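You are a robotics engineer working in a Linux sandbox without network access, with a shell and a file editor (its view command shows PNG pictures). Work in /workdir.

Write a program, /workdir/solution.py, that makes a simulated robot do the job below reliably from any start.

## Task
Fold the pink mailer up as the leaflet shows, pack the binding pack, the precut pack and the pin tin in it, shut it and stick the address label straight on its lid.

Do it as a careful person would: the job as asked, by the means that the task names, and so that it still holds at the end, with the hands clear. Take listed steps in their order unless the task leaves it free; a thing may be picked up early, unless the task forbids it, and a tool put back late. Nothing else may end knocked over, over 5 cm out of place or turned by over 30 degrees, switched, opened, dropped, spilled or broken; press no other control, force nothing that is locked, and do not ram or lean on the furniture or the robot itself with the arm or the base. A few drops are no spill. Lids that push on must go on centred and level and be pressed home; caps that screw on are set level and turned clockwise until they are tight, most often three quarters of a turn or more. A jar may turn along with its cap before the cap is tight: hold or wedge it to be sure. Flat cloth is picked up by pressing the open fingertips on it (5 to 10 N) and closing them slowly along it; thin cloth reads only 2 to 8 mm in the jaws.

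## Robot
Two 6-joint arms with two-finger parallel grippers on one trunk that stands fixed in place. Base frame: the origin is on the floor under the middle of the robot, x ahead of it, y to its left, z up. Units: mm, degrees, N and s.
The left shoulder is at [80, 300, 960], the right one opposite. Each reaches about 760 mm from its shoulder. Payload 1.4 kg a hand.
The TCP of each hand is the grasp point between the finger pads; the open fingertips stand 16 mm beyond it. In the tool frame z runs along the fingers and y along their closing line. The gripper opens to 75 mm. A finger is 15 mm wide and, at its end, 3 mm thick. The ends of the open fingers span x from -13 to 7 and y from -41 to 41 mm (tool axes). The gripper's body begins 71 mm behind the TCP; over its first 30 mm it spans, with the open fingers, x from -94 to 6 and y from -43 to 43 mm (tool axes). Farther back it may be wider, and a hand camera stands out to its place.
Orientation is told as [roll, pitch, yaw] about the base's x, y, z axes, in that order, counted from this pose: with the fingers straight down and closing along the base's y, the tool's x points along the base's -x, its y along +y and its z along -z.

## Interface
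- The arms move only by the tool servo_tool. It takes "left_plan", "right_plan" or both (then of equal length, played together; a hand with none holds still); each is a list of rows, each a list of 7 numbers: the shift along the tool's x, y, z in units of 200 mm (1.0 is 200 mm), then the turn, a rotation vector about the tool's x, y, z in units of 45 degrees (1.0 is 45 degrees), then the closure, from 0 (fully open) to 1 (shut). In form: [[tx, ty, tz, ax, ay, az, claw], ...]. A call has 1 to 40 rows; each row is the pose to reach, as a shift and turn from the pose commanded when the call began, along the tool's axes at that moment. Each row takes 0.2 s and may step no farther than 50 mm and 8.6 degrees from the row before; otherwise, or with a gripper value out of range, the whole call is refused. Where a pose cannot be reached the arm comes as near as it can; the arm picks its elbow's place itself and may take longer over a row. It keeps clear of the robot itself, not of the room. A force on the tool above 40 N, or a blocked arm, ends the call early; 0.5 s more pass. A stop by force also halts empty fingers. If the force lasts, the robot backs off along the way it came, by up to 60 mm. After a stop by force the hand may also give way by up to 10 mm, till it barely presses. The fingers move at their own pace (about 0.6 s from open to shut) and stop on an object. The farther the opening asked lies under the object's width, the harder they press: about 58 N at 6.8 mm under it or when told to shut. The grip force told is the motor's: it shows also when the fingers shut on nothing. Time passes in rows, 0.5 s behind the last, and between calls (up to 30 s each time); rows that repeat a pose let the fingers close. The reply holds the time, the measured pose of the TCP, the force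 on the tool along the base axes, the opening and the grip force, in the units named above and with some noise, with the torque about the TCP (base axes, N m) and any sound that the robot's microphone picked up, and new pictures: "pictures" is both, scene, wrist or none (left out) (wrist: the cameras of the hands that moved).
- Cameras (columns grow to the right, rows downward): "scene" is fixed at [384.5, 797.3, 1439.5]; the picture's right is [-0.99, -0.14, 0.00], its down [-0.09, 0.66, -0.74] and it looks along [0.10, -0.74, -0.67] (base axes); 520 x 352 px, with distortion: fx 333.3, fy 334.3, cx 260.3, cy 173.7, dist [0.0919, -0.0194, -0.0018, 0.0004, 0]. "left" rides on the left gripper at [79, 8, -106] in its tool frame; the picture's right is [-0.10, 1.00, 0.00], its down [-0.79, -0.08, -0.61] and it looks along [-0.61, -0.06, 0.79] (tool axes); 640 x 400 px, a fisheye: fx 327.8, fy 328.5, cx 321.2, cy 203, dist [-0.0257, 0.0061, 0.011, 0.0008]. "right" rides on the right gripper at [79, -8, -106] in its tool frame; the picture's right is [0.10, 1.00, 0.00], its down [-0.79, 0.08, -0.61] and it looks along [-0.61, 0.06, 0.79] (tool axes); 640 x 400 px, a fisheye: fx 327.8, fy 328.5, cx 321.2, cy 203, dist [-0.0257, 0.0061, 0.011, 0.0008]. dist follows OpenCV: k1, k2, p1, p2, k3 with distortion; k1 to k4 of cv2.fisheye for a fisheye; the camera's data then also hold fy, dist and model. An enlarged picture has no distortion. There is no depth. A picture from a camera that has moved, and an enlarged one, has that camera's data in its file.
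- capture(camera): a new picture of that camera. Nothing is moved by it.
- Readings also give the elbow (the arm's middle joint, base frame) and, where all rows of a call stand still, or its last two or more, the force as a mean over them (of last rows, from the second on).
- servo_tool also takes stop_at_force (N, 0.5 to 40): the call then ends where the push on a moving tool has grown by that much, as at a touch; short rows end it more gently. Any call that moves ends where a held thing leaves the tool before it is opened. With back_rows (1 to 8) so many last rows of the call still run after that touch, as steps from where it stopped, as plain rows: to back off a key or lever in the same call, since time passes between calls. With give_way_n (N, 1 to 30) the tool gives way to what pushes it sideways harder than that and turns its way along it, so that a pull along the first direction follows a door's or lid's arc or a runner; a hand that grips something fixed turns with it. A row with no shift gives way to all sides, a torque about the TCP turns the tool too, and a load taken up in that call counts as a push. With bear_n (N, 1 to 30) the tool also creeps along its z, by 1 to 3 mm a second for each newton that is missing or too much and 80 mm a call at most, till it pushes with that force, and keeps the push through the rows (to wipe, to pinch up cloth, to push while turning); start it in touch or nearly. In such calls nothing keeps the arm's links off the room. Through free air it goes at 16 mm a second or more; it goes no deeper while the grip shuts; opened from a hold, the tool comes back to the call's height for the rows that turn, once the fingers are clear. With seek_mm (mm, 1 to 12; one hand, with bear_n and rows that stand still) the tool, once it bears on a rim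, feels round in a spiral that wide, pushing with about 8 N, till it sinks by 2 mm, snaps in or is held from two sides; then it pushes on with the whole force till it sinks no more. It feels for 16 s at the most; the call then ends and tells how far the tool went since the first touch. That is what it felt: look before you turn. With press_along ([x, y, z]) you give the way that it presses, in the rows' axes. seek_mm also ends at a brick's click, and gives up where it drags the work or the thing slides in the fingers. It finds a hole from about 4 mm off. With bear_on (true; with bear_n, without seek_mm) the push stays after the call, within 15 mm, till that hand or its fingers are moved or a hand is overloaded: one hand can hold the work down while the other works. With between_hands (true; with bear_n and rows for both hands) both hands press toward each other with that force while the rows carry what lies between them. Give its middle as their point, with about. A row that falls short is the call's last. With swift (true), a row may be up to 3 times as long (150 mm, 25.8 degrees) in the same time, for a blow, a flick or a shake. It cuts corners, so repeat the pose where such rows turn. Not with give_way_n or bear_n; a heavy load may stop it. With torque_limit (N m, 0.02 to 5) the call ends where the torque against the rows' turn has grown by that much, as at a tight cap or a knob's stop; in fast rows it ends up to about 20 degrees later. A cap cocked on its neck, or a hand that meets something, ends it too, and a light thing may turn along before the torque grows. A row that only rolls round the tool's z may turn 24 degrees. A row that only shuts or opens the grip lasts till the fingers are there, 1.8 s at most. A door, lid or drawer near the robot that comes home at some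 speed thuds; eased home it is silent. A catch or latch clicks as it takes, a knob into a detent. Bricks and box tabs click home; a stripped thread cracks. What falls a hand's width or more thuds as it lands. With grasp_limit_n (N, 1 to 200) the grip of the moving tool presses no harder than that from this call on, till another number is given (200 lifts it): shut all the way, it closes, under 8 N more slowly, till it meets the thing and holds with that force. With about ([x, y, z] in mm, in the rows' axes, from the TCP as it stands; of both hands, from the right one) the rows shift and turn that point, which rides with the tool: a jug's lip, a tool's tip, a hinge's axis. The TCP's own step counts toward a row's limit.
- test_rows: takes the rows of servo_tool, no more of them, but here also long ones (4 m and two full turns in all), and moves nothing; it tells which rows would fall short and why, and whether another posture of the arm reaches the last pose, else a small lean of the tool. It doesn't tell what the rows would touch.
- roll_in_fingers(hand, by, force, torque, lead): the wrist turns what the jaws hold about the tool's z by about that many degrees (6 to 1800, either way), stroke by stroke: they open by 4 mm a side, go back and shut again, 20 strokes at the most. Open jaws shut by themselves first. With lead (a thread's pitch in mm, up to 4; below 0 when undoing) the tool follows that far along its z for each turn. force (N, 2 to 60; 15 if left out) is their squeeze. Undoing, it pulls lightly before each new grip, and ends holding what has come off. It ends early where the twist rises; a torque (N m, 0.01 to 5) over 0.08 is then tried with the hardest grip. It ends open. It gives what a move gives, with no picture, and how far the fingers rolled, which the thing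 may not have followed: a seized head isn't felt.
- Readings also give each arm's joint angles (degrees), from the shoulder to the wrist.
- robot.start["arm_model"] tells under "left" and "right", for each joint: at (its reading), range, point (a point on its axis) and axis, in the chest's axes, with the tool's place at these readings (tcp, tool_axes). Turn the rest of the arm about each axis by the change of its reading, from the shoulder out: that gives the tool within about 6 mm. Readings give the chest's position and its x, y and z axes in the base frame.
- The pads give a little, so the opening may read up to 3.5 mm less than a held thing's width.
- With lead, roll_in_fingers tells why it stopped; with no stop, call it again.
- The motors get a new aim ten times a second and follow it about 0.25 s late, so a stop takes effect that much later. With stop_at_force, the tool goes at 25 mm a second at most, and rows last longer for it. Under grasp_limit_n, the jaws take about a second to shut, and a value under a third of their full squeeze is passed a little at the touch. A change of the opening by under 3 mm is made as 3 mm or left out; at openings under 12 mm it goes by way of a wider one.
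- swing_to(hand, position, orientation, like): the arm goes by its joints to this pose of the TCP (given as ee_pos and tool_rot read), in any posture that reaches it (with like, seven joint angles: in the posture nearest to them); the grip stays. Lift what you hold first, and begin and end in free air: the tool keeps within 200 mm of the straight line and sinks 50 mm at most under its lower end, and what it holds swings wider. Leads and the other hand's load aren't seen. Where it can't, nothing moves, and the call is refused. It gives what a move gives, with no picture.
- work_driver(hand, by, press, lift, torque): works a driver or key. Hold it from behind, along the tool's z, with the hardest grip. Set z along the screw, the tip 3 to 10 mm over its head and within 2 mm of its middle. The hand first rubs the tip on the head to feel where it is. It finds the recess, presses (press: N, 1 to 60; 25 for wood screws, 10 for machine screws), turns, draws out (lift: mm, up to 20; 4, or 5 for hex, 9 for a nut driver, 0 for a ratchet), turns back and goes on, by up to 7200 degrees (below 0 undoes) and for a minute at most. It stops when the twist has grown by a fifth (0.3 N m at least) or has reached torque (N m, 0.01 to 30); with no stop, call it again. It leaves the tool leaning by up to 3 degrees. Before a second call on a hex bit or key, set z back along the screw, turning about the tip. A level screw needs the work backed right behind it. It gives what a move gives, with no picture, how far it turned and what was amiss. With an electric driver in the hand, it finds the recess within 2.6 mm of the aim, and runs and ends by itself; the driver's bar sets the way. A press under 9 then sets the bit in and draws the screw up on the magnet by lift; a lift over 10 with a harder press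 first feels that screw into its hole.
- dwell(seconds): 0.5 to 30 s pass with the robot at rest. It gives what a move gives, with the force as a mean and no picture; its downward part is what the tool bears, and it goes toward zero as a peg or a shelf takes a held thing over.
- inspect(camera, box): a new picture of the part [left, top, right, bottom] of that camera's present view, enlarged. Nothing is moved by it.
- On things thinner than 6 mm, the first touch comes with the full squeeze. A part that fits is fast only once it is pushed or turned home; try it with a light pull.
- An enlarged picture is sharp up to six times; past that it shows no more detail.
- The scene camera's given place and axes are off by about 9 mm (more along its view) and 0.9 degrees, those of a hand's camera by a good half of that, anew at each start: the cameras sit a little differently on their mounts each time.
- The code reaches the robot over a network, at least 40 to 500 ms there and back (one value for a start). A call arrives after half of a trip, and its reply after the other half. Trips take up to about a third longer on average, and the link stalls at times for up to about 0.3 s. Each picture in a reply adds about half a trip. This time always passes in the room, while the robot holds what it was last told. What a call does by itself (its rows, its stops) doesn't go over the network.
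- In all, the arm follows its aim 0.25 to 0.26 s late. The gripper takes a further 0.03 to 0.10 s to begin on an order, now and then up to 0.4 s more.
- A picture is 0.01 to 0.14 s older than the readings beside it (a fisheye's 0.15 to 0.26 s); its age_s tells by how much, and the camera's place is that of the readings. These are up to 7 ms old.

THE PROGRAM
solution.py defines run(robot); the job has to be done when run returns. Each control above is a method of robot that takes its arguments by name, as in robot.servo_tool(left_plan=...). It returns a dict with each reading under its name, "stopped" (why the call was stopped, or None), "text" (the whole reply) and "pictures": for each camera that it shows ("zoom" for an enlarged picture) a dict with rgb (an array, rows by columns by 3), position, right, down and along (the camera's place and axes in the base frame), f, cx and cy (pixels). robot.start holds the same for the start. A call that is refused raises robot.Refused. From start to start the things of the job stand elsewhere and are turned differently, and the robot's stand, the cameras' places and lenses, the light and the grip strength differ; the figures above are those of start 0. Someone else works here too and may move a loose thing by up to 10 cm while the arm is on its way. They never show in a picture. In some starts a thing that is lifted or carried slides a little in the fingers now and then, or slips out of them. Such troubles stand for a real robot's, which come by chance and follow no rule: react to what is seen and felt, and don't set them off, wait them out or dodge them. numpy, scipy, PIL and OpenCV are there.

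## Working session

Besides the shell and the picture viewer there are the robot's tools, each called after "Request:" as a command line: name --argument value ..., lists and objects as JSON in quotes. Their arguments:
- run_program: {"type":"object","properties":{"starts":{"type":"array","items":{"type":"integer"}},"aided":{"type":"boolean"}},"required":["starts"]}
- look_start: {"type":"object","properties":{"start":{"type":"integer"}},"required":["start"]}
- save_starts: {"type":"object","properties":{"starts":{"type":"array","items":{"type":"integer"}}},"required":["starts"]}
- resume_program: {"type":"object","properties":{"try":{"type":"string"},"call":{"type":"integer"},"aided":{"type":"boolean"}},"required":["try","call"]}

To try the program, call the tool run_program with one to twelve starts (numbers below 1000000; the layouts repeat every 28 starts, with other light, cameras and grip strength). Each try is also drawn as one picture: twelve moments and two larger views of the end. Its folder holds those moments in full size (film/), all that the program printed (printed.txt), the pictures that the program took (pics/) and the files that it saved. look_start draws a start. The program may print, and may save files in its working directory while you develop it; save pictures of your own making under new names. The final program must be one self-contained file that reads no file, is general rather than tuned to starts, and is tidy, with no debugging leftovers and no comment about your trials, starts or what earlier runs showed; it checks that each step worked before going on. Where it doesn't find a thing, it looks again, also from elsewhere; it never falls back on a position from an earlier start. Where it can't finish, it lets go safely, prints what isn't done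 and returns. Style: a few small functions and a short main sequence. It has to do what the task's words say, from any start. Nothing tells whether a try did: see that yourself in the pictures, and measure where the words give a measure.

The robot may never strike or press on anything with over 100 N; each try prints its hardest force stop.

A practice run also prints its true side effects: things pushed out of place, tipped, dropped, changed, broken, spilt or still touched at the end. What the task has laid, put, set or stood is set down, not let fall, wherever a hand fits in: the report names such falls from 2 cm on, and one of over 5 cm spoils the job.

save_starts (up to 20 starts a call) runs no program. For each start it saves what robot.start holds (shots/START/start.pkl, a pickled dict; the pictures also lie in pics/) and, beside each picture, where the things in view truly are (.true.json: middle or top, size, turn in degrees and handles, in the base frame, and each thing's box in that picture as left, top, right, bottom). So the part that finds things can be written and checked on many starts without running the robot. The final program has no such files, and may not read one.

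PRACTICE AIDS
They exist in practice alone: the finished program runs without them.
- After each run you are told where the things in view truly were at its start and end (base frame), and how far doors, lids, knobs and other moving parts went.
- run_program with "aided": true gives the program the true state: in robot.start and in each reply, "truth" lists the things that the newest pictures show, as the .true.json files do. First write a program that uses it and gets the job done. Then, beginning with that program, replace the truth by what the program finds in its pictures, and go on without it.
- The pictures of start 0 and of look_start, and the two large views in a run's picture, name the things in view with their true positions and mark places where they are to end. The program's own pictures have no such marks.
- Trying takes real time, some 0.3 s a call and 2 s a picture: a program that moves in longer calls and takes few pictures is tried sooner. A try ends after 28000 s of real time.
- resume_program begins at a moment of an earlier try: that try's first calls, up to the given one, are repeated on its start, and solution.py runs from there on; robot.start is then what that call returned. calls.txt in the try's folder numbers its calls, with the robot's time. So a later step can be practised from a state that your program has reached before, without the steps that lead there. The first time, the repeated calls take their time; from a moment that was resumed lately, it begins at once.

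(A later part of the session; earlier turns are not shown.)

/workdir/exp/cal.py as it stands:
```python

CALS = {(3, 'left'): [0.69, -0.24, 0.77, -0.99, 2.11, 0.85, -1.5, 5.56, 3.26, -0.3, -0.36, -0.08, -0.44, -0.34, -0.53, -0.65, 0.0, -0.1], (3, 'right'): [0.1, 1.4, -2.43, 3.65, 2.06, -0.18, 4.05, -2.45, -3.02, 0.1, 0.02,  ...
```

```bash
cd /workdir && cat exp/steps.py && cat exp/e18.py
```

```text
EDGE = 300
OTHER = {'left': 'right', 'right': 'left'}
SPOTS = [(s * u, v) for s in (1, -1) for u, v in ((124, 0), (115, 86), (115, -86), (110, 185), (50, -90), (50, 180), (60, 0))]

def aim(h, az, tilt, roll, rake=0):
    return lean(box.yaw + 90 - SIDE[h] * (90 - az), tilt, SIDE[h] * roll) @ rot((0, 1, 0), -rake)

def spot(h, u, v, w):
    return box.W(-SIDE[h] * u, v, w)

def between(M0, M1, t, centre=(0, 0, 0)):
    turn = rotvec(M1[:3, :3] @ M0[:3, :3].T)[2]
    c0, c1 = apply(M0, centre), apply(M1, centre)
    return pose(c0 + (c1 - c0) * t, rot(UP, turn * t) @ M0[:3, :3]) @ pose(-np.array(centre, float))

def slide_step(g, M1):
    n = int(max(np.linalg.norm(apply(M1, p) - box.W(*p)) for p in ((-130, 0, 0), (130, 0, 0))) / 30) + 2
    Ms = [between(box.M, M1, t, (0, 55, 0)) for t in np.linspace(0, 1, n)]
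    R = {h: lean(-25 * SIDE[h], -3, 0) for h in SIDE}
    kw = dict(bear_n=1.5, press_along=[float(v) for v in R['left'].T @ -UP])
    tracks = [[apply(M, (*s, 0)) for M in Ms] for s in SPOTS]
    good = {h: [t for t in tracks if min(p[0] for p in t) > EDGE + 35 and min(ik(h, at(p, R[h]))[1] for p in (t[0], t[-1])) > 8] for h in SIDE}
    a, b = max(((a, b) for a in good['left'] for b in good['right']), key=lambda ab: min(p[1] - q[1] for p, q in zip(*ab)))
    track = {'left': a, 'right': b}
    p = {h: track[h][0].copy() for h in SIDE}
    for h in SIDE: g.ttravel(h, at(p[h] + 60 * UP, R[h]), claw=1)
    way(g, {h: [(at(p[h] + 15 * UP, R[h]), 0), (at(p[h], R[h]), 0)] for h in SIDE}, step=15)
    way(g, {h: [(at(p[h], R[h]), 0)] for h in SIDE}, hold=5, **kw)
    offset = {h: g.tip(h) - p[h] for h in SIDE}
    for k in range(1, n + 8):
        lag = {h: (track[h][min(k, n - 1)] + offset[h] - g.tip(h)) * (1, 1, 0) for h in SIDE}
        if k >= n and max(np.linalg.norm(e) for e in lag.values()) < 4: break
        p = {h: p[h] + lag[h] * min(0.8, 35 / np.linalg.norm(lag[h])) for h in SIDE}
        way(g, {h: [(at(p[h], R[h]), 0)] for h in SIDE}, step=4, hold=1, **kw)
    say('   calls', k, n, lag)
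    way(g, {h: [(at(track[h][-1] + 5 * UP, R[h]), 0), (at(track[h][-1] + 70 * UP, R[h]), 0)] for h in SIDE}, step=15)
    for h in SIDE: g.swing(h, lifted(g.cmd[h], 10))
    box.M = M1

def slide_to(g, goal, tol=15):
    for _ in range(6):
        c = vec(0, 55, 0)
        miss = max(np.linalg.norm(apply(goal, p) - box.W(*p)) for p in ((-100, -100, 0), (100, 100, 0)))
        if miss < tol: return
        slide_step(g, between(box.M, goal, min(1.08, 200 / miss), c)); observe(g, f'slid {miss:.0f}')

def front_wall(g, u=45, tilt0=12):
    H = at(spot('left', 50, 42, 3), aim('left', 0, 42, 0))
    press(g, 'left', H, 24); observe(g, 'held')
    h = 'right'; C = Crease(box.M, 'front', u); L = 61.3; depth = 75 * np.sin(np.radians(tilt0)) - 4
    def W(p, tilt, gap, F=(0, 0, 0)):
        R = lean(C.az, tilt, 90) @ rot((0, 1, 0), -15); e = low_point(R, gap)
        return load(h, at(p, R, e), vec(*F), e), gap
    g.ttravel(h, W(C.p(L + 6, 70), tilt0, 75)[0], claw=0)
    go(g, h, W(C.p(L + 6, -depth), tilt0, 75), step=12, hold=1)
    def arc(a):
        tilt, gap = np.interp(a, (0, 50), (tilt0, 22)), np.interp(a, (20, 90), (75, 30))
        e = C.arc(a, L) + depth * lean(C.az, tilt)[:, 2] if a < 68 else C.arc(a, L - depth)
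        return W(e, tilt, gap, -np.interp(a, (0, 40, 70, 100), (6, 5, 3, 1.5)) * C.dir(a) + np.interp(a, (0, 140), (1.2, 2.2)) * C.dir(a + 90))
    go(g, h, W(C.p(L, -depth), tilt0, 75, -6 * C.x), step=6, hold=1)
    go(g, h, *[arc(a) for a in range(0, 40, 2)]); observe(g, '40'); g.look('', [330, 110, 570, 260], h)
    go(g, h, *[arc(a) for a in range(40, 145, 4)], hold=1); observe(g, 'peak', front=138)
    g.call('dwell', seconds=30)
    go(g, h, *[W(C.arc(a, L - 12), 18, 30) for a in range(140, 69, -10)]); observe(g, 'free', front=85)
    T = hold_pose(box.F('front', front=88), (62, -90), (-np.sin(np.radians(25)), np.cos(np.radians(25))), -1)
    go(g, h, (T, 30), step=15, hold=1); go(g, h, (T, 0), hold=4); g.rep(h, 'grip'); audit('grip', h, [(T, 0, {})])
    unpress(g, 'left', H, 100); observe(g, 'gripped', front=88)
    box.G = inv(box.M) @ T

def carry(g, h, M1, **kw):
    go(g, h, *[lifted(between(box.M, M1, t) @ box.G, 3 * (t < 1)) for t in np.linspace(0.1, 1, 10)], hold=2, **kw)
    box.M = M1

def bearing(h, force=8):
    return load(h, box.M @ box.G, (0, 0, -force))

def tipped(h, roll, pitch, pivot=150):
    """The mailer's pose with the side of this hand and the back raised."""
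    s = SIDE[h]
    return box.M @ about(vec(s * pivot, 0, 0), (0, s, 0), roll) @ about(vec(0, -58.5, 0), (1, 0, 0), pitch)

def back_wall(g, peak=145, lid=-70):
    h, o = 'left', 'right'
    M0 = box.M
    grip = hold_pose(np.eye(4), (-55, 212), (np.cos(np.radians(13)), -np.sin(np.radians(13))), -1)
    def hand(M, back, lid): return M @ panel_poses({'back': back, 'lid': lid})['lid'] @ grip
    up = tipped(h, 16, 5)
    g.ttravel(h, lifted(backed(hand(up, 0, 0), 90), 60), claw=0.3)
    go(g, o, up @ box.G, step=10, hold=2); observe(g, 'tipped'); box.M = M0
    go(g, h, backed(hand(up, 0, 0), 90), hand(up, 0, 0), step=20, hold=1); g.look('', None, h)
    audit('lid grip', h, [(backed(hand(up, 0, 0), d), 52, {'M': up}) for d in (90, 60, 30, 0)])
    go(g, h, (hand(up, 0, 0), 0), hold=4); g.rep(h, 'lid grip')
    ts = np.linspace(0.1, 1, 10)
    Ms = [tipped(h, 16 * (1 - t * t), 5 * (1 - t)) for t in ts]
    way(g, {h: [(hand(M, 50 * t, 0), 0) for M, t in zip(Ms, ts)], o: [(M @ box.G, 0) for M in Ms]})
    go(g, o, bearing(o), step=10); observe(g, 'raised', back=50); box.M = M0
    C = Crease(M0, 'back')
    def fold(b, l, push):
        T = hand(M0, b, l)
        return load(h, T, push * C.dir(b + 90) - 1.5 * C.dir(b), apply(inv(T), C.arc(b, 62) + box.D(-55, 0, 0)))
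    path = [(50 + (peak - 50) * t, lid * t, 0.6 + 1.7 * t) for t in np.linspace(0, 1, 16)]
    audit('back wall', h, [(hand(M0, b, l), 0, {'back': b, 'lid': l}) for b, l, _ in path])
    go(g, h, *[fold(*p) for p in path], hold=1); observe(g, 'peak')
    g.call('dwell', seconds=30)
    go(g, h, *[hand(M0, peak + (85 - peak) * t, lid + (-32 - lid) * t) for t in ts])
    go(g, h, (hand(M0, 85, -32), 40), hold=2); go(g, h, backed(hand(M0, 85, -32), 100)); observe(g, 'free', back=85, lid=-32)

def ear(g, h, wall, peak=145, r=38):
    name = f'{h} {wall} ear'
    C = Crease(box.M, name, {'front': -58.5 - 40, 'back': 58.5 + 30}[wall], box.angles)
    def R(a):
        if wall == 'back': return aim(h, np.interp(a, (30, 140), (-5, 40)), 45, 90)
        return aim(h, 0, 15, np.interp(a, (0, 140), (145, 70)))
    def T(a, behind=5): return at(C.arc(a, r, behind), R(a))
    entry = [backed(T(0, 20), 90), T(0, 20)]
    angles = np.linspace(0, peak, 19)
    leave = [T(peak - 30), T(70), backed(T(70), 70)]
    audit(name, h, [(backed(entry[1], d), 0, {}) for d in (0, 30, 60, 90)] + [(T(a), 0, {name: a}) for a in angles])
    g.ttravel(h, lifted(entry[0], 40), claw=1)
    go(g, h, *entry, step=20)
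    go(g, h, *[load(h, T(a), (0.3 + a / 200) * C.dir(a + 90)) for a in angles], hold=1); observe(g, name)
    go(g, h, *leave, lifted(leave[-1], 40)); observe(g, 'free', **{name: 85})

def side_wall(g, h):
    o = OTHER[h]; M0 = box.M
    C = Crease(M0, h + ' outer', -12)
    def place(outer, top, r, tilt, rake, gap, lead, push=0):
        p = C.arc(outer, 62) + 4.7 * C.dir(outer + top / 2) + r * C.dir(outer + top) - 3 * C.dir(outer + top + 90)
        R = aim(h, 0, tilt, 90, rake); e = vec(1, SIDE[h] * (gap / 2 + lead), 18)
        return load(h, at(p, R, e), push * C.dir(outer + top + 90), e), gap, {h + ' outer': outer, h + ' top': top / 2, h + ' inner': top / 2}
    keys = np.array([(8, 0, 42, 50, 0, 0, 3, 0), (45, 20, 40, 50, 5, 0, 3, 0.3), (90, 45, 38, 40, 15, 10, 3, 0.6), (90, 90, 36, 18, 15, 50, 1.5, 1), (90, 135, 38, 5, 15, 44, 0, 1.2), (90, 160, 42, 3, 15, 28, 0, 0.5)], float)
    path = [place(*(a + (b - a) * t)) for a, b in zip(keys, keys[1:]) for t in np.linspace(0, 1, 6, endpoint=False)] + [place(*keys[-1])]
    under = at(C.p(107, 6), aim(h, 0, 50, 90))
    outside = at(C.p(150, 12), aim(h, 0, 50, 90))
    audit('side wall', h, path)
    g.ttravel(h, lifted(outside, 80), claw=1)
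    go(g, h, outside, step=20)
    go(g, o, tipped(h, 8, 2, 150 if h == 'left' else 93) @ box.G, step=10, hold=2); observe(g, 'tipped'); box.M = M0
    go(g, h, under, step=15)
    way(g, {h: [(path[1][0], 0), (path[3][0], 0)], o: [(M0 @ box.G, 0), (bearing(o), 0)]}, step=10); observe(g, 'lifted'); box.M = M0
    for a, b in ((4, 13), (13, 19), (19, 25), (25, 31)):
        go(g, h, *[p[:2] for p in path[a:b]], hold=1); observe(g, str(path[b - 1][2].values())); box.M = M0
    T = at(C.p(-2.4, 18), aim(h, 0, 0, 90, 15))
    go(g, h, (T, 20), (T, 0), hold=5); g.rep(h, 'pinch'); observe(g, 'pinched', **{h + ' outer': 90, h + ' top': 90, h + ' inner': 90})
    return T
def flat(): box.M = MM(*box.M[:2, 3], box.yaw)
def main(g):
    slide_to(g, MM(EDGE + 90, 50, -92), 20)
    front_wall(g)
    if box.angles['front'] < 60: raise Abort()
    carry(g, 'right', MM(400, 10, -62)); observe(g, 'carried'); flat()
    back_wall(g)
    if box.angles['back'] < 60: raise Abort()
    carry(g, 'right', MM(450, 50, -72)); go(g, 'right', bearing('right'), step=10); observe(g, 'carried'); flat()
    ear(g, 'left', 'front')
    ear(g, 'left', 'back')
    side_wall(g, 'left')
```

```bash
cd /workdir && cat src/kin.py src/blank.py src/dev2.py src/dev3.py src/dev4.py
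```

```text
import numpy as np
import cv2
from scipy.spatial.transform import Rotation

DOWN = np.diag([-1.0, 1.0, -1.0])
SIDE = {'left': 1.0, 'right': -1.0}
Q_LOW = np.array([-148.0, -88, 2, -88, 2, -118])
Q_HIGH = np.array([173.0, 118, 175, 88, 178, 118])


def vec(*a):
    return np.array(a, float)


def unit(v):
    return np.asarray(v, float) / np.linalg.norm(v)


def rot(axis, deg):
    return Rotation.from_rotvec(unit(axis) * np.radians(deg)).as_matrix()


def pose(p=(0, 0, 0), R=np.eye(3)):
    T = np.eye(4)
    T[:3, :3], T[:3, 3] = R, p
    return T


def inv(T):
    return pose(-T[:3, :3].T @ T[:3, 3], T[:3, :3].T)


def apply(T, p):
    return np.asarray(p, float) @ T[:3, :3].T + T[:3, 3]


def rpy_to_R(rpy):
    return Rotation.from_euler('xyz', rpy, degrees=True).as_matrix() @ DOWN


def R_to_rpy(R):
    return Rotation.from_matrix(R @ DOWN).as_euler('xyz', degrees=True)


def rotvec(R):
    return np.degrees(Rotation.from_matrix(R).as_rotvec())


def joint_frames(hand, q):
    """Points on and directions of the six joint axes, and the tool's pose, at joint angles q."""
    s = SIDE[hand]
    pts = [(60, 300 * s, 919), (80, 300 * s, 960), (80, 300 * s, 1224), (20, 300 * s, 1469), (20, 300 * s, 1543), (20, 300 * s, 1543)]
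    axes = [(0, 0, -s), (0, 1, 0), (0, 1, 0), (0, 1, 0), (-s, 0, 0), (0, 1 if s > 0 else 1, 0)]
    T, P, A = np.eye(4), [], []
    for p, a, d in zip(pts, axes, q):
        P.append(apply(T, p))
        A.append(T[:3, :3] @ a)
        R = rot(a, d)
        T = T @ pose(p - R @ p, R)
    tool = pose((64, 133.7 * s, 1543), np.array([[1, 0, 0], [0, 0, -s], [0, s, 0]]))
    return np.array(P), np.array(A), T @ tool


def ik(hand, T):
    """Joint angles for a tool pose, and the margin to the nearest limit (degrees; below 0: out of reach)."""
    s = SIDE[hand]
    R = T[:3, :3]
    w = apply(T, (-44, 0, -166.3)) - (60, 300 * s, 960)
    az = np.arctan2(w[1], w[0])
    out, across = vec(np.cos(az), np.sin(az), 0), vec(-np.sin(az), np.cos(az), 0)
    z = R[:, 2]
    pitch = np.arctan2(z @ out, z[2])
    q5 = np.degrees(np.arccos(np.clip(-s * (z @ across), -1, 1)))
    r = np.hypot(w[0], w[1]) - 20 - 74 * np.sin(pitch)
    h = w[2] - 74 * np.cos(pitch)
    d, a, b, bend = np.hypot(r, h), 264.0, 252.2, np.arctan2(60, 245)
    c = (d * d - a * a - b * b) / (2 * a * b)
    e = np.arccos(np.clip(c, -1, 1))
    q2 = np.arctan2(r, h) - np.arctan2(b * np.sin(e), a + b * np.cos(e))
    q4 = (np.degrees(pitch - q2 - e - bend) + 180) % 360 - 180
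    x0 = np.cos(pitch) * out - np.sin(pitch) * vec(0, 0, 1)
    q6 = -s * np.degrees(np.arctan2(np.cross(x0, R[:, 0]) @ z, x0 @ R[:, 0]))
    q = vec(-s * np.degrees(az), np.degrees(q2), np.degrees(e + bend), q4, q5, q6)
    stretch = (a + b - 6 - d) / 2
    return q, min((q - Q_LOW).min(), (Q_HIGH - q).min(), stretch)


def mirrored(half):
    return half + [(-u, v) for u, v in half[::-1] if u]


def build_panels():
    """name -> (parent, point on the crease, way the panel lies from it, outline), all as the blank lies flat."""
    panels = {
        'base': (None, (0, 0), (0, 1), mirrored([(93.3, -58.5), (93.3, 58.5)])),
        'front': ('base', (0, -58.5), (0, -1), mirrored([(0, -109.3), (7, -112.5), (10.2, -119.7), (90.6, -119.7), (91, -58.5)])),
        'back': ('base', (0, 58.5), (0, 1), mirrored([(91, 58.5), (90.6, 119.7)])),
        'lid': ('back', (0, 120.5), (0, 1), mirrored([(86, 120.5), (85, 235.1)])),
        'tuck': ('lid', (0, 235.1), (0, 1), mirrored([(81, 235.1), (80.5, 273.6), (75.6, 283.6), (64.9, 291.2)])),
    }
    ear = [(91, 60.5), (139, 59.8), (144.8, 64.2), (144.7, 102.5), (120.3, 116.2), (91, 118.4)]
    for hand, s in (('left', -1), ('right', 1)):
        for name, parent, u, outline in (
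                ('outer', 'base', 93.3, [(93.3, -59.2), (155.4, -59.2), (155.4, 59.2), (93.3, 59.2)]),
                ('top', hand + ' outer', 155.4, [(155.4, -56.3), (160.1, -56.3), (160.1, 56.3), (155.4, 56.3)]),
                ('inner', hand + ' top', 160.1, [(160.1, -56.1), (220, -53.2), (220, 53.2), (160.1, 56.1)]),
                ('front ear', 'front', 91, [(u, -v) for u, v in ear]),
                ('back ear', 'back', 91, ear),
                ('wing', 'lid', 85, [(85, 121.5), (102.2, 127.3), (116.2, 138.5), (130.9, 157.3), (138.7, 172.6), (138.4, 211.2), (85, 230)])):
            panels[hand + ' ' + name] = (parent, (s * u, 0), (s, 0), [(s * u, v) for u, v in outline])
    return panels


PANELS = build_panels()


def panel_poses(angles):
    """Where each panel's flat points go (mailer frame) when the creases stand at these angles."""
    poses = {}
    for name, (parent, point, way, _) in PANELS.items():
        R, p = rot((way[1], -way[0], 0), angles.get(name, 0)), vec(*point, 1)
        poses[name] = poses.get(parent, np.eye(4)) @ pose(p - R @ p, R)
    return poses

exec(open('/workdir/exp/cal.py').read())
Q0 = vec(35, 35, 90, 45, 90, 0)
TIP = vec(1, 0, 18)
UP = vec(0, 0, 1)
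np.set_printoptions(precision=1, suppress=True, linewidth=200)
LOGF = open('out.txt', 'w')
def say(*a):
    print(*a, file=LOGF, flush=True)

def axes(z, x=None, y=None):
    z = unit(z)
    if x is None:
        x = np.cross(y, z)
    x = unit(x - (np.asarray(x, float) @ z) * z)
    return np.column_stack([x, np.cross(z, x), z])

def lean(az, tilt, roll=0):
    """Fingers lean by tilt towards azimuth az; roll 0: camera under/behind, 180: camera on top."""
    return rot(UP, az) @ rot((0, 1, 0), -tilt) @ rot(UP, roll) @ DOWN

def at(p, R, point=TIP):
    return pose(np.asarray(p, float) - R @ point, R)

class Rig2(Rig):
    def __init__(self, robot, start):
        Rig.__init__(self, robot)
        self.cal = {h: np.array(CALS[start, h]) for h in SIDE}
        self.parts = {}
        self.note(robot.start)
    def note(self, r):
        for t in r.get('truth') or []:
            self.parts[t['name'].replace('pink mailer ', '')] = t
    def call(self, name, **kw):
        r = Rig.call(self, name, **kw)
        self.note(r)
        return r
    def dq(self, h, q):
        x = self.cal[h]
        return x[:6] + x[12:18] * np.radians(q - Q0)
    def rd(self, h, T):
        q, m = ik(h, T)
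        if m < -6: say('  UNREACH', h, q, m); raise Abort()
        return joint_frames(h, q - self.dq(h, q - self.dq(h, q)))[2]
    def true(self, h, T=None):
        q = ik(h, self.read(h) if T is None else T)[0]
        return joint_frames(h, q + self.dq(h, q))[2]
    def tgo(self, h, *Ts, **kw):
        return self.go(h, *[self.rd(h, T) for T in Ts], **kw)
    def ttravel(self, h, *Ts, **kw):
        return self.travel(h, *[self.rd(h, T) for T in Ts], **kw)
    def tip(self, h, point=TIP):
        return apply(self.true(h), point)
    def rep(self, h, tag='', point=TIP):
        say(f'[{self.n}] {tag} {h} tip', self.tip(h, point), 'aim', apply(self.true(h, self.cmd[h]), point), 'F', self.last[h + '_wrist_force'], 'gap', self.last[h + '_finger_gap'],
            [k + ':' + str(self.last[k]) for k in self.last if 'sound' in k or 'hear' in k])
    def angles(self, r, tag=''):
        T = r.get('truth') or []
        m = [(t['centre'], t['yaw'], t['tilt']) for t in T if t['name'] == 'pink mailer']
        say(f'[{self.n}] {tag}', m, {t['name'][12:]: t['now'] for t in T if 'now' in t and abs(t['now']) > 0})
    def look(self, tag='', box=None, cam='scene'):
        r = self.call('inspect', camera=cam, box=box) if box else self.call('capture', camera=cam)
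        self.angles(r, tag)
        return r
    def M(self):
        m = self.parts['pink mailer']
        return pose((m['centre'][0], m['centre'][1], 740), rot(UP, m['yaw']))

STIFF = vec(80, 80, 80, 15, 10, 10)

def load(h, T, force, point=TIP):
    """The pose to aim at so that the soft arm, with the tool at T, pushes with this force at this point of the tool."""
    q = ik(h, T)[0]
    P_, A_, _ = joint_frames(h, q)
    torque = (A_ * np.cross((apply(T, point) - P_) / 1000, force)).sum(1)
    return joint_frames(h, q + np.degrees(torque / STIFF))[2]

def low_point(R, gap):
    e = vec(1, gap / 2, 18)
    return e * (1, -1, 1) if (R @ e)[2] > (R @ (e * (1, -1, 1)))[2] else e

def resume(g, run, n):
    import glob
    L = pickle.load(open(glob.glob(f'/workdir/runs/{run:03d}_*')[0] + '/log.pkl', 'rb'))
    L = [e for e in L if e[0] <= n]
    for e in L:
        g.note(e[3])
        for h in SIDE:
            if h + '_plan' in e[2] and e[1] == 'servo_tool': g.claw[h] = e[2][h + '_plan'][-1][6]
    g.cmd = {h: L[-1][4][h].copy() for h in SIDE}
    g.log = [(e[0], e[1], e[2], {k: v for k, v in e[3].items() if k != 'pictures'}, e[4]) for e in L]
    g.n = n

class Abort(Exception): pass

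def way(g, paths, step=30.0, turn=7.0, hold=0, **kw):
    """paths: hand -> list of (true pose, gap mm or None); equal lengths."""
    hands = list(paths)
    prev = {h: (g.cmd[h], g.claw[h]) for h in hands}
    seq = {h: [] for h in hands}
    for k in range(len(paths[hands[0]])):
        goal = {h: (g.rd(h, paths[h][k][0]), prev[h][1] if paths[h][k][1] is None else 1 - paths[h][k][1] / 75) for h in hands}
        n = 1
        for h in hands:
            D = inv(prev[h][0]) @ goal[h][0]
            n = max(n, int(np.ceil(max(np.linalg.norm(D[:3, 3]) / step, np.linalg.norm(rotvec(D[:3, :3])) / turn))))
        for h in hands:
            D = inv(prev[h][0]) @ goal[h][0]
            rv = np.radians(rotvec(D[:3, :3]))
            seq[h] += [(prev[h][0] @ pose(D[:3, 3] * i / n, Rotation.from_rotvec(rv * i / n).as_matrix()), prev[h][1] + (goal[h][1] - prev[h][1]) * i / n) for i in range(1, n + 1)]
        prev = goal
    for h in hands:
        seq[h] += [seq[h][-1]] * hold
    for a in range(0, len(seq[hands[0]]), 40):
        plans = {}
        for h in hands:
            plans[h + '_plan'] = [[float(v) for v in (*(inv(g.cmd[h]) @ T)[:3, 3] / 200, *rotvec((inv(g.cmd[h]) @ T)[:3, :3]) / 45, np.clip(c, 0, 1))] for T, c in seq[h][a:a + 40]]
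            g.cmd[h], g.claw[h] = seq[h][a:a + 40][-1]
        r = g.call('servo_tool', **plans, **kw)
        short = [k + ': ' + str(r[k]) for k in r if 'out of reach' in k or 'short' in k]
        if r['stopped'] or short:
            say('  STOPPED', r['stopped'], short); raise Abort()
            for h in hands:
                g.cmd[h] = g.read(h)
            break
    return r

def go(g, h, *items, **kw):
    return way(g, {h: [i if isinstance(i, tuple) else (i, None) for i in items]}, **kw)

def lifted(T, dz):
    return pose(T[:3, 3] + (0, 0, dz), T[:3, :3])

def backed(T, d):
    return T @ pose((0, 0, -d))

def press(g, h, T, force=15, gap=0):
    g.ttravel(h, lifted(T, 70), claw=1 - gap / 75)
    go(g, h, lifted(T, 15), step=20)
    go(g, h, T, load(h, T, (0, 0, -force)), step=10, hold=1)

def unpress(g, h, T, up=70):
    go(g, h, T, lifted(T, 15), lifted(T, up), step=20)

def slide(g, h, M0, M1, spot, yaw0, force=8, tilt=0):
    turn = (rotvec(M1[:3, :3] @ M0[:3, :3].T)[2] + 180) % 360 - 180
    p0, p1 = apply(M0, (*spot, 2)), apply(M1, (*spot, 2))
    Ts = [at(p0 + (p1 - p0) * t, lean(yaw0 + turn * t, tilt)) for t in np.linspace(0, 1, 21)]
    press(g, h, Ts[0], force, 75)
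    drag = unit(p1 - p0 + 1e-6) * 0.45 * force
    go(g, h, *[load(h, T, drag + (0, 0, -force)) for T in Ts], load(h, Ts[-1], (0, 0, -force)), step=15, hold=1)
    g.rep(h, 'slid')
    unpress(g, h, Ts[-1])

class Crease:
    """x: outward along the flat flap, y: towards the side it folds to."""
    def __init__(self, M, name, along=0, angles={}):
        parent, point, w, _ = PANELS[name]
        F = M @ panel_poses(angles)[parent]
        p = vec(*point, 1) + along * vec(abs(w[1]), abs(w[0]), 0)
        self.o, self.x, self.y = apply(F, p), F[:3, :3] @ vec(*w, 0), F[:3, 2]
        self.az = np.degrees(np.arctan2(-self.x[1], -self.x[0]))
    def dir(self, a):
        return self.x * np.cos(np.radians(a)) + self.y * np.sin(np.radians(a))
    def p(self, x, y):
        return self.o + self.x * x + self.y * y
    def arc(self, a, r, behind=0):
        return self.o + self.dir(a) * r - self.dir(a + 90) * behind

def flick(g, h, C, L, roll, top=55, gap=30):
    R = lean(C.az, 7, roll); e = low_point(R, gap)
    A = lambda p: at(p, R, e)
    arc = lambda a, N, f: load(h, A(C.arc(a, L, 1)), -N * C.dir(a) + f * C.dir(a + 90), e)
    g.ttravel(h, A(C.p(L + 8, 70)), claw=1 - gap / 75)
    go(g, h, A(C.p(L + 8, 14)), step=20)
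    go(g, h, load(h, A(C.p(L + 8, -1)), (0, 0, -1.5), e), step=8)
    go(g, h, arc(0, 7, -1.5), step=8, hold=1); g.rep(h, 'pushed', e)
    go(g, h, *[arc(a, 6, 1) for a in range(0, top + 1, 5)]); g.rep(h, 'up', e); g.look('flick', None, h)
    go(g, h, A(C.arc(top - 12, L + 20)), A(C.p(L + 25, L * 0.7)), step=12, hold=1); g.look('off', None, h)

def slide2(g, M0, M1, spots, force=6, mu=0.5, tilt=20):
    turn = (rotvec(M1[:3, :3] @ M0[:3, :3].T)[2] + 180) % 360 - 180
    mid = vec(*np.mean(list(spots.values()), 0), 0)
    c0, c1 = apply(M0, mid), apply(M1, mid)
    Ms = [pose(c0 + (c1 - c0) * t, rot(UP, turn * t) @ M0[:3, :3]) @ pose(-mid) for t in np.linspace(0, 1, 21)]
    R = {h: lean(-50 * SIDE[h], tilt) for h in SIDE}
    Ts = {h: [at(apply(M, (*spots[h], 2)), R[h]) for M in Ms] for h in SIDE}
    for h in SIDE: g.ttravel(h, lifted(Ts[h][0], 60), claw=1)
    way(g, {h: [(lifted(Ts[h][0], 15), 0)] for h in SIDE}, step=20)
    way(g, {h: [(Ts[h][0], 0), (load(h, Ts[h][0], (0, 0, -force)), 0)] for h in SIDE}, step=10, hold=1)
    g.look('pressed', None, 'left')
    way(g, {h: [(load(h, b, unit(b[:3, 3] - a[:3, 3]) * mu * force + (0, 0, -force)), 0) for a, b in zip(Ts[h], Ts[h][1:])] for h in SIDE}, step=20, hold=1)
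    for h in SIDE: g.rep(h, 'slid'); say('   wanted', apply(Ts[h][-1], TIP))
    way(g, {h: [(load(h, Ts[h][-1], (0, 0, -force)), 0), (Ts[h][-1], 0), (lifted(Ts[h][-1], 15), 0), (lifted(Ts[h][-1], 70), 0)] for h in SIDE}, step=20)

def run(robot):
    g = Rig2(robot, START)
    if RESUME: resume(g, *RESUME)
    try:
        main(g)
    except Abort:
        say('ABORT')
    finally:
        g.save()

START, RESUME, B = 19, None, [160, 100, 400, 340]

# ---- believed state + dry run ----
class Box:
    M = None
    angles = {}
    def W(self, *p): return apply(self.M, p)
    def D(self, *p): return self.M[:3, :3] @ vec(*p)
    @property
    def yaw(self): return np.degrees(np.arctan2(self.M[1, 0], self.M[0, 0]))
    def F(self, name, **over): return self.M @ panel_poses({**self.angles, **over})[name]
box = Box()
NAMES = {'front wall': 'front', 'back wall': 'back', 'tuck flap': 'tuck', 'lid': 'lid'}
for s_ in ('left', 'right'):
    NAMES.update({s_ + ' outer wall': s_ + ' outer', s_ + ' wall top': s_ + ' top', s_ + ' inner wall': s_ + ' inner', s_ + ' front ear': s_ + ' front ear', s_ + ' back ear': s_ + ' back ear', s_ + ' lid wing': s_ + ' wing'})
DRY = False

def MM(x, y, yaw): return pose((x, y, 740), rot(UP, yaw))

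def sync(g):
    box.M = g.M(); box.angles = {NAMES[k]: t['now'] for k, t in g.parts.items() if k in NAMES}

def observe(g, tag='', cam='scene', **expect):
    if DRY:
        box.angles = {**box.angles, **{k.replace('_', ' '): v for k, v in expect.items()}}
        return
    r = g.call('inspect', camera='scene', box=B) if cam == 'scene' else g.call('capture', camera=cam)
    sync(g)
    m = g.parts['pink mailer']
    seen = {NAMES.get(t['name'][12:]) for t in r.get('truth') or []}
    short = lambda k: ''.join(w[0] for w in k.split()) if ' ' in k else k
    say(f'[{g.n}] {tag}', [int(c) for c in m['centre']], int(m['yaw']), 'tilt', m['tilt'], ' '.join(f'{short(k)}{"" if k in seen else "?"}={v:.0f}' for k, v in box.angles.items() if abs(v) > 1.5))

def hold_pose(F, point, into, flip=1):
    """Tool pose with the jaws about a panel (frame F, flat coordinates), tip at point, pointing along into."""
    return at(apply(F, (*point, 1)), F[:3, :3] @ axes(vec(*into, 0), y=vec(0, 0, flip)))

def about(p, axis, deg):
    R = rot(axis, deg)
    return pose(p - R @ p, R)

def gaps(g, h, tag='', **over):
    if DRY: say('   gaps', tag, h, card_gaps(h, g.true(h, g.cmd[h]), 75 * (1 - g.claw[h]), box.M, {**box.angles, **{k.replace('_', ' '): v for k, v in over.items()}}))

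class Fake:
    def __init__(self, start): self.start = start; self.g = None
    def reply(self):
        r = dict(self.start, stopped=None, pictures={}, truth=[])
        for h in SIDE:
            r[h + '_ee_pos'] = self.g.cmd[h][:3, 3]; r[h + '_tool_rot'] = R_to_rpy(self.g.cmd[h][:3, :3])
        return r
    def servo_tool(self, **kw):
        Ts = {}
        n = max(len(kw.get(h + '_plan', [])) for h in SIDE)
        for h in SIDE:
            rows = [pose(vec(*r[:3]) * 200, Rotation.from_rotvec(np.radians(vec(*r[3:6]) * 45)).as_matrix()) for r in kw.get(h + '_plan', [])]
            Ts[h] = [self.g.cmd[h] @ inv(rows[-1]) @ D for D in rows] if rows else [self.g.cmd[h]] * n
        s = ''
        for h in SIDE:
            if h + '_plan' in kw:
                q, m = min((ik(h, T) for T in Ts[h]), key=lambda e: e[1]); st = min(stand_gap(h, T) for T in Ts[h])
                if m < 7: s += f' {h} ik {m:.0f} q={np.round(q)}'
                if st < 20: s += f' {h} stand {st:.0f}'
        ag = min(arm_gap(a, b) for a, b in zip(Ts['left'], Ts['right']))
        if ag < 20: s += f' arms {ag:.0f}'
        if s: say(f'   !! [{self.g.n}] line {[f.lineno for f in __import__("traceback").extract_stack() if f.filename == "EXP"]}' + s)
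        return self.reply()
    def __getattr__(self, name): return lambda **kw: self.reply()

def run(robot):
    g = Rig2(robot, START)
    if isinstance(robot, Fake): robot.g = g
    if RESUME: resume(g, *RESUME)
    if 'pink mailer' in g.parts: sync(g)
    try:
        main(g)
    except Abort:
        say('ABORT')
    finally:
        if not DRY: g.save()

def audit(tag, h, items, skip=()):
    """items: (pose, gap, angles) -> least gaps per panel over a path (dry run only)."""
    if not DRY: return
    least = {}
    for T, gap, over in items:
        for k, v in card_gaps(h, T, gap, over.get('M', box.M), {**box.angles, **{k: v for k, v in over.items() if k != 'M'}}, 10).items():
            least[k] = tuple(min(a, b) for a, b in zip(v, least.get(k, v)))
    say('   audit', tag, h, least)
```

```bash
cd /workdir && cat runs/034_start19/out.txt; cat src/dev_motion.py src/dev_geo.py tools/trace.py tools/x.sh tools/o.sh tools/lp.py; python3 tools/trace.py 34 104 118
```

```text
   calls 8 3 {'left': array([ 2. ,  0.7, -0. ]), 'right': array([0.2, 0.5, 0. ])}
[15] slid 52 [392, 62, 741] -86 tilt 0 
   calls 6 2 {'left': array([ 1.2, -0.4, -0. ]), 'right': array([-2.1, -1.3,  0. ])}
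[28] slid 26 [391, 61, 741] -86 tilt 0 
   calls 7 2 {'left': array([ 0.5,  0.1, -0. ]), 'right': array([-0.5, -0.4,  0. ])}
[42] slid 24 [388, 60, 741] -85 tilt 0 
   calls 6 2 {'left': array([ 0.3, -0.6, -0. ]), 'right': array([-2.8, -1.7,  0. ])}
[55] slid 25 [387, 59, 741] -85 tilt 0 
   calls 7 2 {'left': array([ 0.2,  0.1, -0. ]), 'right': array([-1.3, -0.5,  0. ])}
[69] slid 23 [387, 59, 741] -85 tilt 0 
   calls 5 2 {'left': array([ 1.7, -1. , -0. ]), 'right': array([-2.5, -1.6,  0. ])}
[81] slid 23 [386, 59, 741] -85 tilt 0 
[85] held [386, 59, 741] -85 tilt 0 
[90] 40 [393, 57, 741] -81 tilt 0 front=28
[91]  [([393.0, 57.0, 741.0], -81.0, 0)] {'front wall': 28.4, 'left wall top': 0.1, 'right outer wall': 0.1}
[93] peak [396, 57, 741] -80 tilt 0 front=75
[96] free [397, 57, 741] -80 tilt 0 front=52
[98] grip right tip [350.9  -9.6 777.9] aim [349.1 -14.4 772.4] F [1.1, 0.4, -0.7] gap 1.6 []
[100] gripped [397, 57, 741] -80 tilt 0 front=87
[102] carried [405, 10, 741] -62 tilt 0 front=86
[105] tipped [410, 3, 781] -62 tilt 16 rt=10 ri=4 front=82 ro=2
[107]  [([411.0, 2.0, 781.0], -63.0, 15)] {'left lid wing': 0.1, 'right front ear': 0.2, 'front wall': 81.9, 'lid': 0.4, 'right outer wall': 1.9, 'right wall top': 9.2, 'left back ear': 0.1, 'right inner wall': 4.4, 'back wall': 0.4}
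[108] lid grip left tip [574.1 149.1 819.9] aim [572.3 144.6 820.1] F [-0.6, 0.4, 0.4] gap 1.2 []
[111] raised [403, 0, 749] -63 tilt 8 front=96 back=15 lid=30
[113] peak [403, -1, 741] -63 tilt 0 front=89 back=82 lid=6
[118] free [404, -2, 741] -63 tilt 0 front=89 back=39
ABORT
import pickle, json

class Rig:
    def __init__(self, robot):
        self.robot = robot
        self.last = robot.start
        self.cmd = {h: self.read(h) for h in SIDE}
        self.claw = {h: float(np.clip(1 - robot.start[h + '_finger_gap'] / 75, 0, 1)) for h in SIDE}
        for h in SIDE:
            if self.claw[h] > 0.93: self.claw[h] = 1.0
            if self.claw[h] < 0.03: self.claw[h] = 0.0
        self.log = []
        self.n = 0

    def call(self, name, **kw):
        self.n += 1
        r = getattr(self.robot, name)(**kw)
        if 'left_ee_pos' in r:
            self.last = r
        self.log.append((self.n, name, kw, r, {h: self.cmd[h].copy() for h in SIDE}))
        return r

    def save(self):
        pickle.dump(self.log, open('log.pkl', 'wb'))

    def read(self, h):
        return pose(self.last[h + '_ee_pos'], rpy_to_R(self.last[h + '_tool_rot']))

    def swing(self, h, T):
        self.cmd[h] = T.copy()
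        return self.call('swing_to', hand=h, position=list(map(float, T[:3, 3])), orientation=list(map(float, R_to_rpy(T[:3, :3]))))

    def move(self, paths, step=30.0, turn=7.0, hold=0, claw=None, **kw):
        """paths: hand -> list of poses (equal length)."""
        claw = claw or {}
        self.claw.update(claw)
        hands = list(paths)
        prev = {h: self.cmd[h] for h in hands}
        seq = {h: [] for h in hands}
        for k in range(len(paths[hands[0]])):
            n = 1
            for h in hands:
                D = inv(prev[h]) @ paths[h][k]
                n = max(n, int(np.ceil(max(np.linalg.norm(D[:3, 3]) / step, np.linalg.norm(rotvec(D[:3, :3])) / turn))))
            for h in hands:
                D = inv(prev[h]) @ paths[h][k]
                rv = np.radians(rotvec(D[:3, :3]))
                for i in range(1, n + 1):
                    seq[h].append(prev[h] @ pose(D[:3, 3] * i / n, Rotation.from_rotvec(rv * i / n).as_matrix()))
                prev[h] = paths[h][k]
        for h in hands:
            seq[h] += [seq[h][-1]] * hold
        for a in range(0, len(seq[hands[0]]), 40):
            plans = {}
            for h in hands:
                rows = []
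                for T in seq[h][a:a + 40]:
                    D = inv(self.cmd[h]) @ T
                    rows.append([float(v) for v in (*D[:3, 3] / 200, *rotvec(D[:3, :3]) / 45, self.claw[h])])
                plans[h + '_plan'] = rows
                self.cmd[h] = seq[h][a:a + 40][-1]
            r = self.call('servo_tool', **plans, **kw)
            short = [k + ': ' + str(r[k]) for k in r if 'out of reach' in k or 'short' in k]
            if short:
                print('  short:', short)
            if r['stopped'] or short:
                print('  stopped:', r['stopped'])
                for h in hands:
                    self.cmd[h] = self.read(h)
                break
        return r

    def go(self, h, *Ts, claw=None, **kw):
        return self.move({h: list(Ts)}, claw=None if claw is None else {h: claw}, **kw)

    def travel(self, h, *Ts, **kw):
        q0 = ik(h, self.cmd[h])[0]
        path = []
        for T in Ts:
            q1, m = ik(h, T)
            if m < 0: print('  UNREACHABLE', h, np.round(q1), m)
            n = max(1, int(np.ceil(np.abs(q1 - q0).max() / 3.5)))
            path += [joint_frames(h, q0 + (q1 - q0) * i / n)[2] for i in range(1, n)] + [T]
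            q0 = q1
        return self.go(h, *path, step=45, turn=8.4, **kw)

    def show(self, h, tag=''):
        D = self.read(h)
        print(f'[{self.n}] {tag} {h} t={self.last["time_s"]} pos', np.round(D[:3, 3], 1), 'read-cmd', np.round(D[:3, 3] - self.cmd[h][:3, 3], 1),
              np.round(rotvec(D[:3, :3] @ self.cmd[h][:3, :3].T), 1), 'F', self.last[h + '_wrist_force'], 'gap', self.last[h + '_finger_gap'])


def P(x, y, z, roll=0, pitch=0, yaw=0):
    return pose((x, y, z), rpy_to_R([roll, pitch, yaw]))

SPH_LINK = np.array([0]*9 + [0, 1, 1, 1, 1, 1, 3, 3, 3])
SPH = np.array([[0, 0, 8, 9], [-20, 0, -30, 18], [-10, 30, -70, 15], [-10, -30, -70, 15], [-85, 32, -68, 14], [-85, -32, -68, 14], [-44, 0, -110, 29], [82, 0, -120, 22], [35, 0, -112, 12],
                [-44, 0, -163, 33], [35, 0, 0, 28], [70, 0, 0, 32], [70, 0, -25, 32], [0, 14, -70, 36], [0, -14, -70, 36], [0, 0, -50, 30], [0, 0, -110, 30], [0, 0, -180, 32]], float)

def link_frames(h, T):
    P_, A_, _ = joint_frames(h, ik(h, T)[0]); A_[4] *= SIDE[h]
    e = unit(P_[4] - P_[3]); L4 = pose(P_[4], np.column_stack([A_[4], np.cross(e, A_[4]), e]))
    f = unit(P_[3] - P_[2]); L3 = pose(P_[3], np.column_stack([np.cross(A_[3], f), A_[3], f]))
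    return np.array([T, L4, L4, L3])

def spheres(h, T):
    F = link_frames(h, T)[SPH_LINK]
    return np.einsum('kij,kj->ki', F[:, :3, :3], SPH[:, :3]) + F[:, :3, 3]

def arm_gap(TL, TR):
    a, b = spheres('left', TL), spheres('right', TR)
    return (np.linalg.norm(a[:, None] - b[None], axis=-1) - SPH[:, 3][:, None] - SPH[:, 3][None]).min()

def stand_gap(h, T):
    a = spheres(h, T)
    return (np.hypot(np.maximum(a[:, 0] - 160, 0), np.maximum(a[:, 2] - 875, 0)) - SPH[:, 3]).min()

def hand_cloud(gap):
    """(points, is_finger_end) in the tool frame."""
    pts = []
    for z in np.arange(18, -59, -4.0):
        d = 18 - z
        lo = np.interp(d, [0, 6, 53, 66], [-5, -12, -55, -94]); th = np.interp(d, [0, 20, 44, 66], [3, 6.5, 14, 22])
        for x in np.linspace(lo, 7, max(3, int((7 - lo) / 7))):
            for s in (1, -1):
                pts += [(x, s * gap / 2, z), (x, s * min(gap / 2 + th, 46), z)]
    pts += [(x, y, z) for x in np.linspace(-96, 6, 12) for y in np.linspace(-43, 43, 9) for z in (-58, -82)]
    pts += [(-44 + 29 * np.cos(a), 29 * np.sin(a), z) for a in np.arange(0, 6.28, .5) for z in range(-90, -150, -15)]
    pts += [(79 + x, y, -115 + z) for x in (-18, 0, 18) for y in (-25, 0, 25) for z in (-20, 0, 18)] + [(x, y, -112) for x in (0, 20, 40, 60) for y in (-10, 10)]
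    pts = np.array(pts, float)
    return pts, pts[:, 2] > -12

def poly_dist(p, poly):
    poly = np.array(poly, float); a, b = poly, np.roll(poly, -1, 0); e = b - a
    t = np.clip(((p[:, None, :2] - a) * e).sum(-1) / (e * e).sum(-1), 0, 1)
    d = np.linalg.norm(p[:, None, :2] - a - t[..., None] * e, axis=-1).min(1)
    cr = ((a[:, 1] > p[:, None, 1]) != (b[:, 1] > p[:, None, 1])) & (p[:, None, 0] < a[:, 0] + (p[:, None, 1] - a[:, 1]) * e[:, 0] / np.where(e[:, 1] == 0, 1e-9, e[:, 1]))
    d[cr.sum(1) % 2 == 1] = 0
    return np.hypot(d, p[:, 2] - 1)

def card_gaps(h, T, gap, M, angles, within=15):
    """panel -> (gap of the finger ends, gap of the rest)"""
    pts, end = hand_cloud(gap); w = apply(T, pts); s = spheres(h, T)[9:]
    out = {}
    for n, Tp in panel_poses(angles).items():
        Ti = inv(M @ Tp)
        d = poly_dist(apply(Ti, w), PANELS[n][3]) - 1
        rest = min(d[~end].min(), (poly_dist(apply(Ti, s), PANELS[n][3]) - SPH[9:, 3]).min())
        if min(rest, d[end].min()) < within: out[n] = (int(d[end].min()), int(rest))
    out['table'] = (int(w[end, 2].min() - 740), int(min(w[~end, 2].min(), (s[:, 2] - SPH[9:, 3]).min()) - 740))
    if min(out['table']) >= within: del out['table']
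    return out
import sys,pickle,glob
for f in ['kin','cam','blank','dev_geo','dev_motion']: exec(open(f'/workdir/src/{f}.py').read())
exec(open('/workdir/src/dev2.py').read().replace("open('out.txt', 'w')","None"))
run,a,b=map(int,sys.argv[1:4]); hands=sys.argv[4].split(',') if len(sys.argv)>4 else list(SIDE)
pt=vec(*map(float,sys.argv[5].split(','))) if len(sys.argv)>5 else TIP
d=glob.glob(f'/workdir/runs/{run:03d}_*')[0];L=pickle.load(open(d+'/log.pkl','rb'));s=int(d.split('start')[1])
def true(h,T):
    x=np.array(CALS[s,h]);q=ik(h,T)[0];return joint_frames(h,q+x[:6]+x[12:18]*np.radians(q-Q0))[2]
for n,name,kw,r,cmd in L:
    if a<=n<=b and 'left_ee_pos' in r and name!='inspect':
        o=f'{n} {name[:5]} '
        for h in hands:
            T=pose(r[h+'_ee_pos'],rpy_to_R(r[h+'_tool_rot']))
            o+=f"tip {apply(true(h,T),pt)} cmd {apply(true(h,cmd[h]),pt)} F {r[h+'_wrist_force']} g {r[h+'_finger_gap']}| "
        print(' '.join(o.split()).replace('[ ','['))
#!/bin/bash
# build solution.py from the dev parts + experiment(s), and dry-run it
cd /workdir; tools/mk.sh src/kin.py src/cam.py src/blank.py src/dev_geo.py src/dev_motion.py src/dev2.py src/dev3.py src/dev4.py "$@"
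mkdir -p /tmp/dry; cd /tmp/dry; python3 /workdir/tools/dry.py "$@"
#!/bin/bash
# show out.txt of the last run and build the montage
cd /workdir; R=$(ls -dt runs/* | head -1); cat $R/out.txt; rm -f view/a.png; python3 tools/lp.py $R "$@"
# montage of logged pictures: lp.py RUN cols scale n1 n2 ... (call numbers; ranges a-b)
import sys,pickle,glob
from PIL import Image, ImageDraw
run=glob.glob(f'/workdir/runs/{int(sys.argv[1]):03d}_*')[0] if sys.argv[1].isdigit() else (sorted(glob.glob('/workdir/runs/*'))[-1] if sys.argv[1]=='last' else sys.argv[1])
cols=int(sys.argv[2]);sc=float(sys.argv[3])
want=[]
for a in sys.argv[4:]:
    if '-' in a: x,y=a.split('-');want+=list(range(int(x),int(y)+1))
    else: want.append(int(a))
L=pickle.load(open(run+'/log.pkl','rb'))
ims=[]
for e in L:
    if want and e[0] not in want: continue
    for c,p in (e[3].get('pictures') or {}).items():
        i=Image.fromarray(p['rgb'])
        if c in('left','right') or (c=='zoom' and e[2].get('camera')!='scene'): i=i.rotate(180)
        s=sc*min(640/i.width,400/i.height)
        i=i.resize((int(i.width*s),int(i.height*s)),Image.LANCZOS)
        ImageDraw.Draw(i).text((3,3),f'{e[0]} {c}',fill=(255,255,0));ims.append(i)
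w=max(i.width for i in ims);h=max(i.height for i in ims)
M=Image.new('RGB',(w*min(cols,len(ims)),h*((len(ims)+cols-1)//cols)))
for k,i in enumerate(ims): M.paste(i,((k%cols)*w,(k//cols)*h))
M.save('/workdir/view/a.png');print(len(ims),M.size)
104 servo tip [551.2 227.8 906.3] cmd [550.8 228.1 906. ] F [-1.6, -1.3, 0.4] g 52.6| tip [386.7 -82.6 798.9] cmd [384.8 -84.9 795.2] F [-1.8, 0.5, 1.5] g 1.6|
106 servo tip [574.9 148.9 823.6] cmd [572.3 144.6 820.1] F [-2.0, 0.8, 1.4] g 52.6| tip [387.3 -83.4 798.8] cmd [384.8 -84.9 795.2] F [-0.6, -0.3, 1.9] g 1.6|
108 servo tip [574.1 149.1 819.9] cmd [572.3 144.6 820.1] F [-0.6, 0.4, 0.4] g 1.2| tip [387.2 -83.6 798.7] cmd [384.8 -84.9 795.2] F [-0.7, -0.3, 1.1] g 1.6|
109 servo tip [523.9 136.5 858. ] cmd [518. 132.3 858.5] F [5.3, 2.6, -1.6] g 1.2| tip [378.4 -74.8 777.2] cmd [381.5 -72.7 772.4] F [-0.5, -2.9, 2.8] g 1.6|
110 servo tip [523.8 136.3 857.4] cmd [518. 132.3 858.5] F [2.7, 1.4, -0.2] g 1.2| tip [378.7 -76.1 776.3] cmd [368.7 -86.4 753.4] F [0.8, -1.4, 10.5] g 1.6|
112 servo tip [435.6 88.9 895.9] cmd [402. 76.1 852.7] F [-0.9, 13.3, 8.4] g 1.6| tip [378.9 -77.2 776.4] cmd [368.7 -86.4 753.4] F [-0.3, -2.4, 10.5] g 1.6|
114 dwell tip [434.4 87.1 896.1] cmd [402. 76.1 852.7] F [-2.6, 10.3, 8.6] g 1.6| tip [379. -78.3 776.1] cmd [368.7 -86.4 753.4] F [-0.4, -2.9, 11.6] g 1.6|
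115 servo tip [494.3 116. 882.5] cmd [484.3 114.4 875.8] F [0.7, 0.9, 1.4] g 1.2| tip [379.2 -78.3 776.4] cmd [368.7 -86.4 753.4] F [-0.3, -2.3, 10.8] g 1.6|
116 servo tip [492.7 116.1 881.7] cmd [484.3 114.4 875.8] F [-1.0, -0.3, 0.4] g 40.2| tip [378.9 -78. 776.2] cmd [368.7 -86.4 753.4] F [-1.1, -1.6, 10.5] g 1.6|
117 servo tip [449.9 206.5 890.1] cmd [450.5 206.8 893.7] F [-2.4, -3.0, 0.4] g 40.2| tip [378.9 -77.9 776.2] cmd [368.7 -86.4 753.4] F [-0.4, -3.6, 11.1] g 1.6|
```

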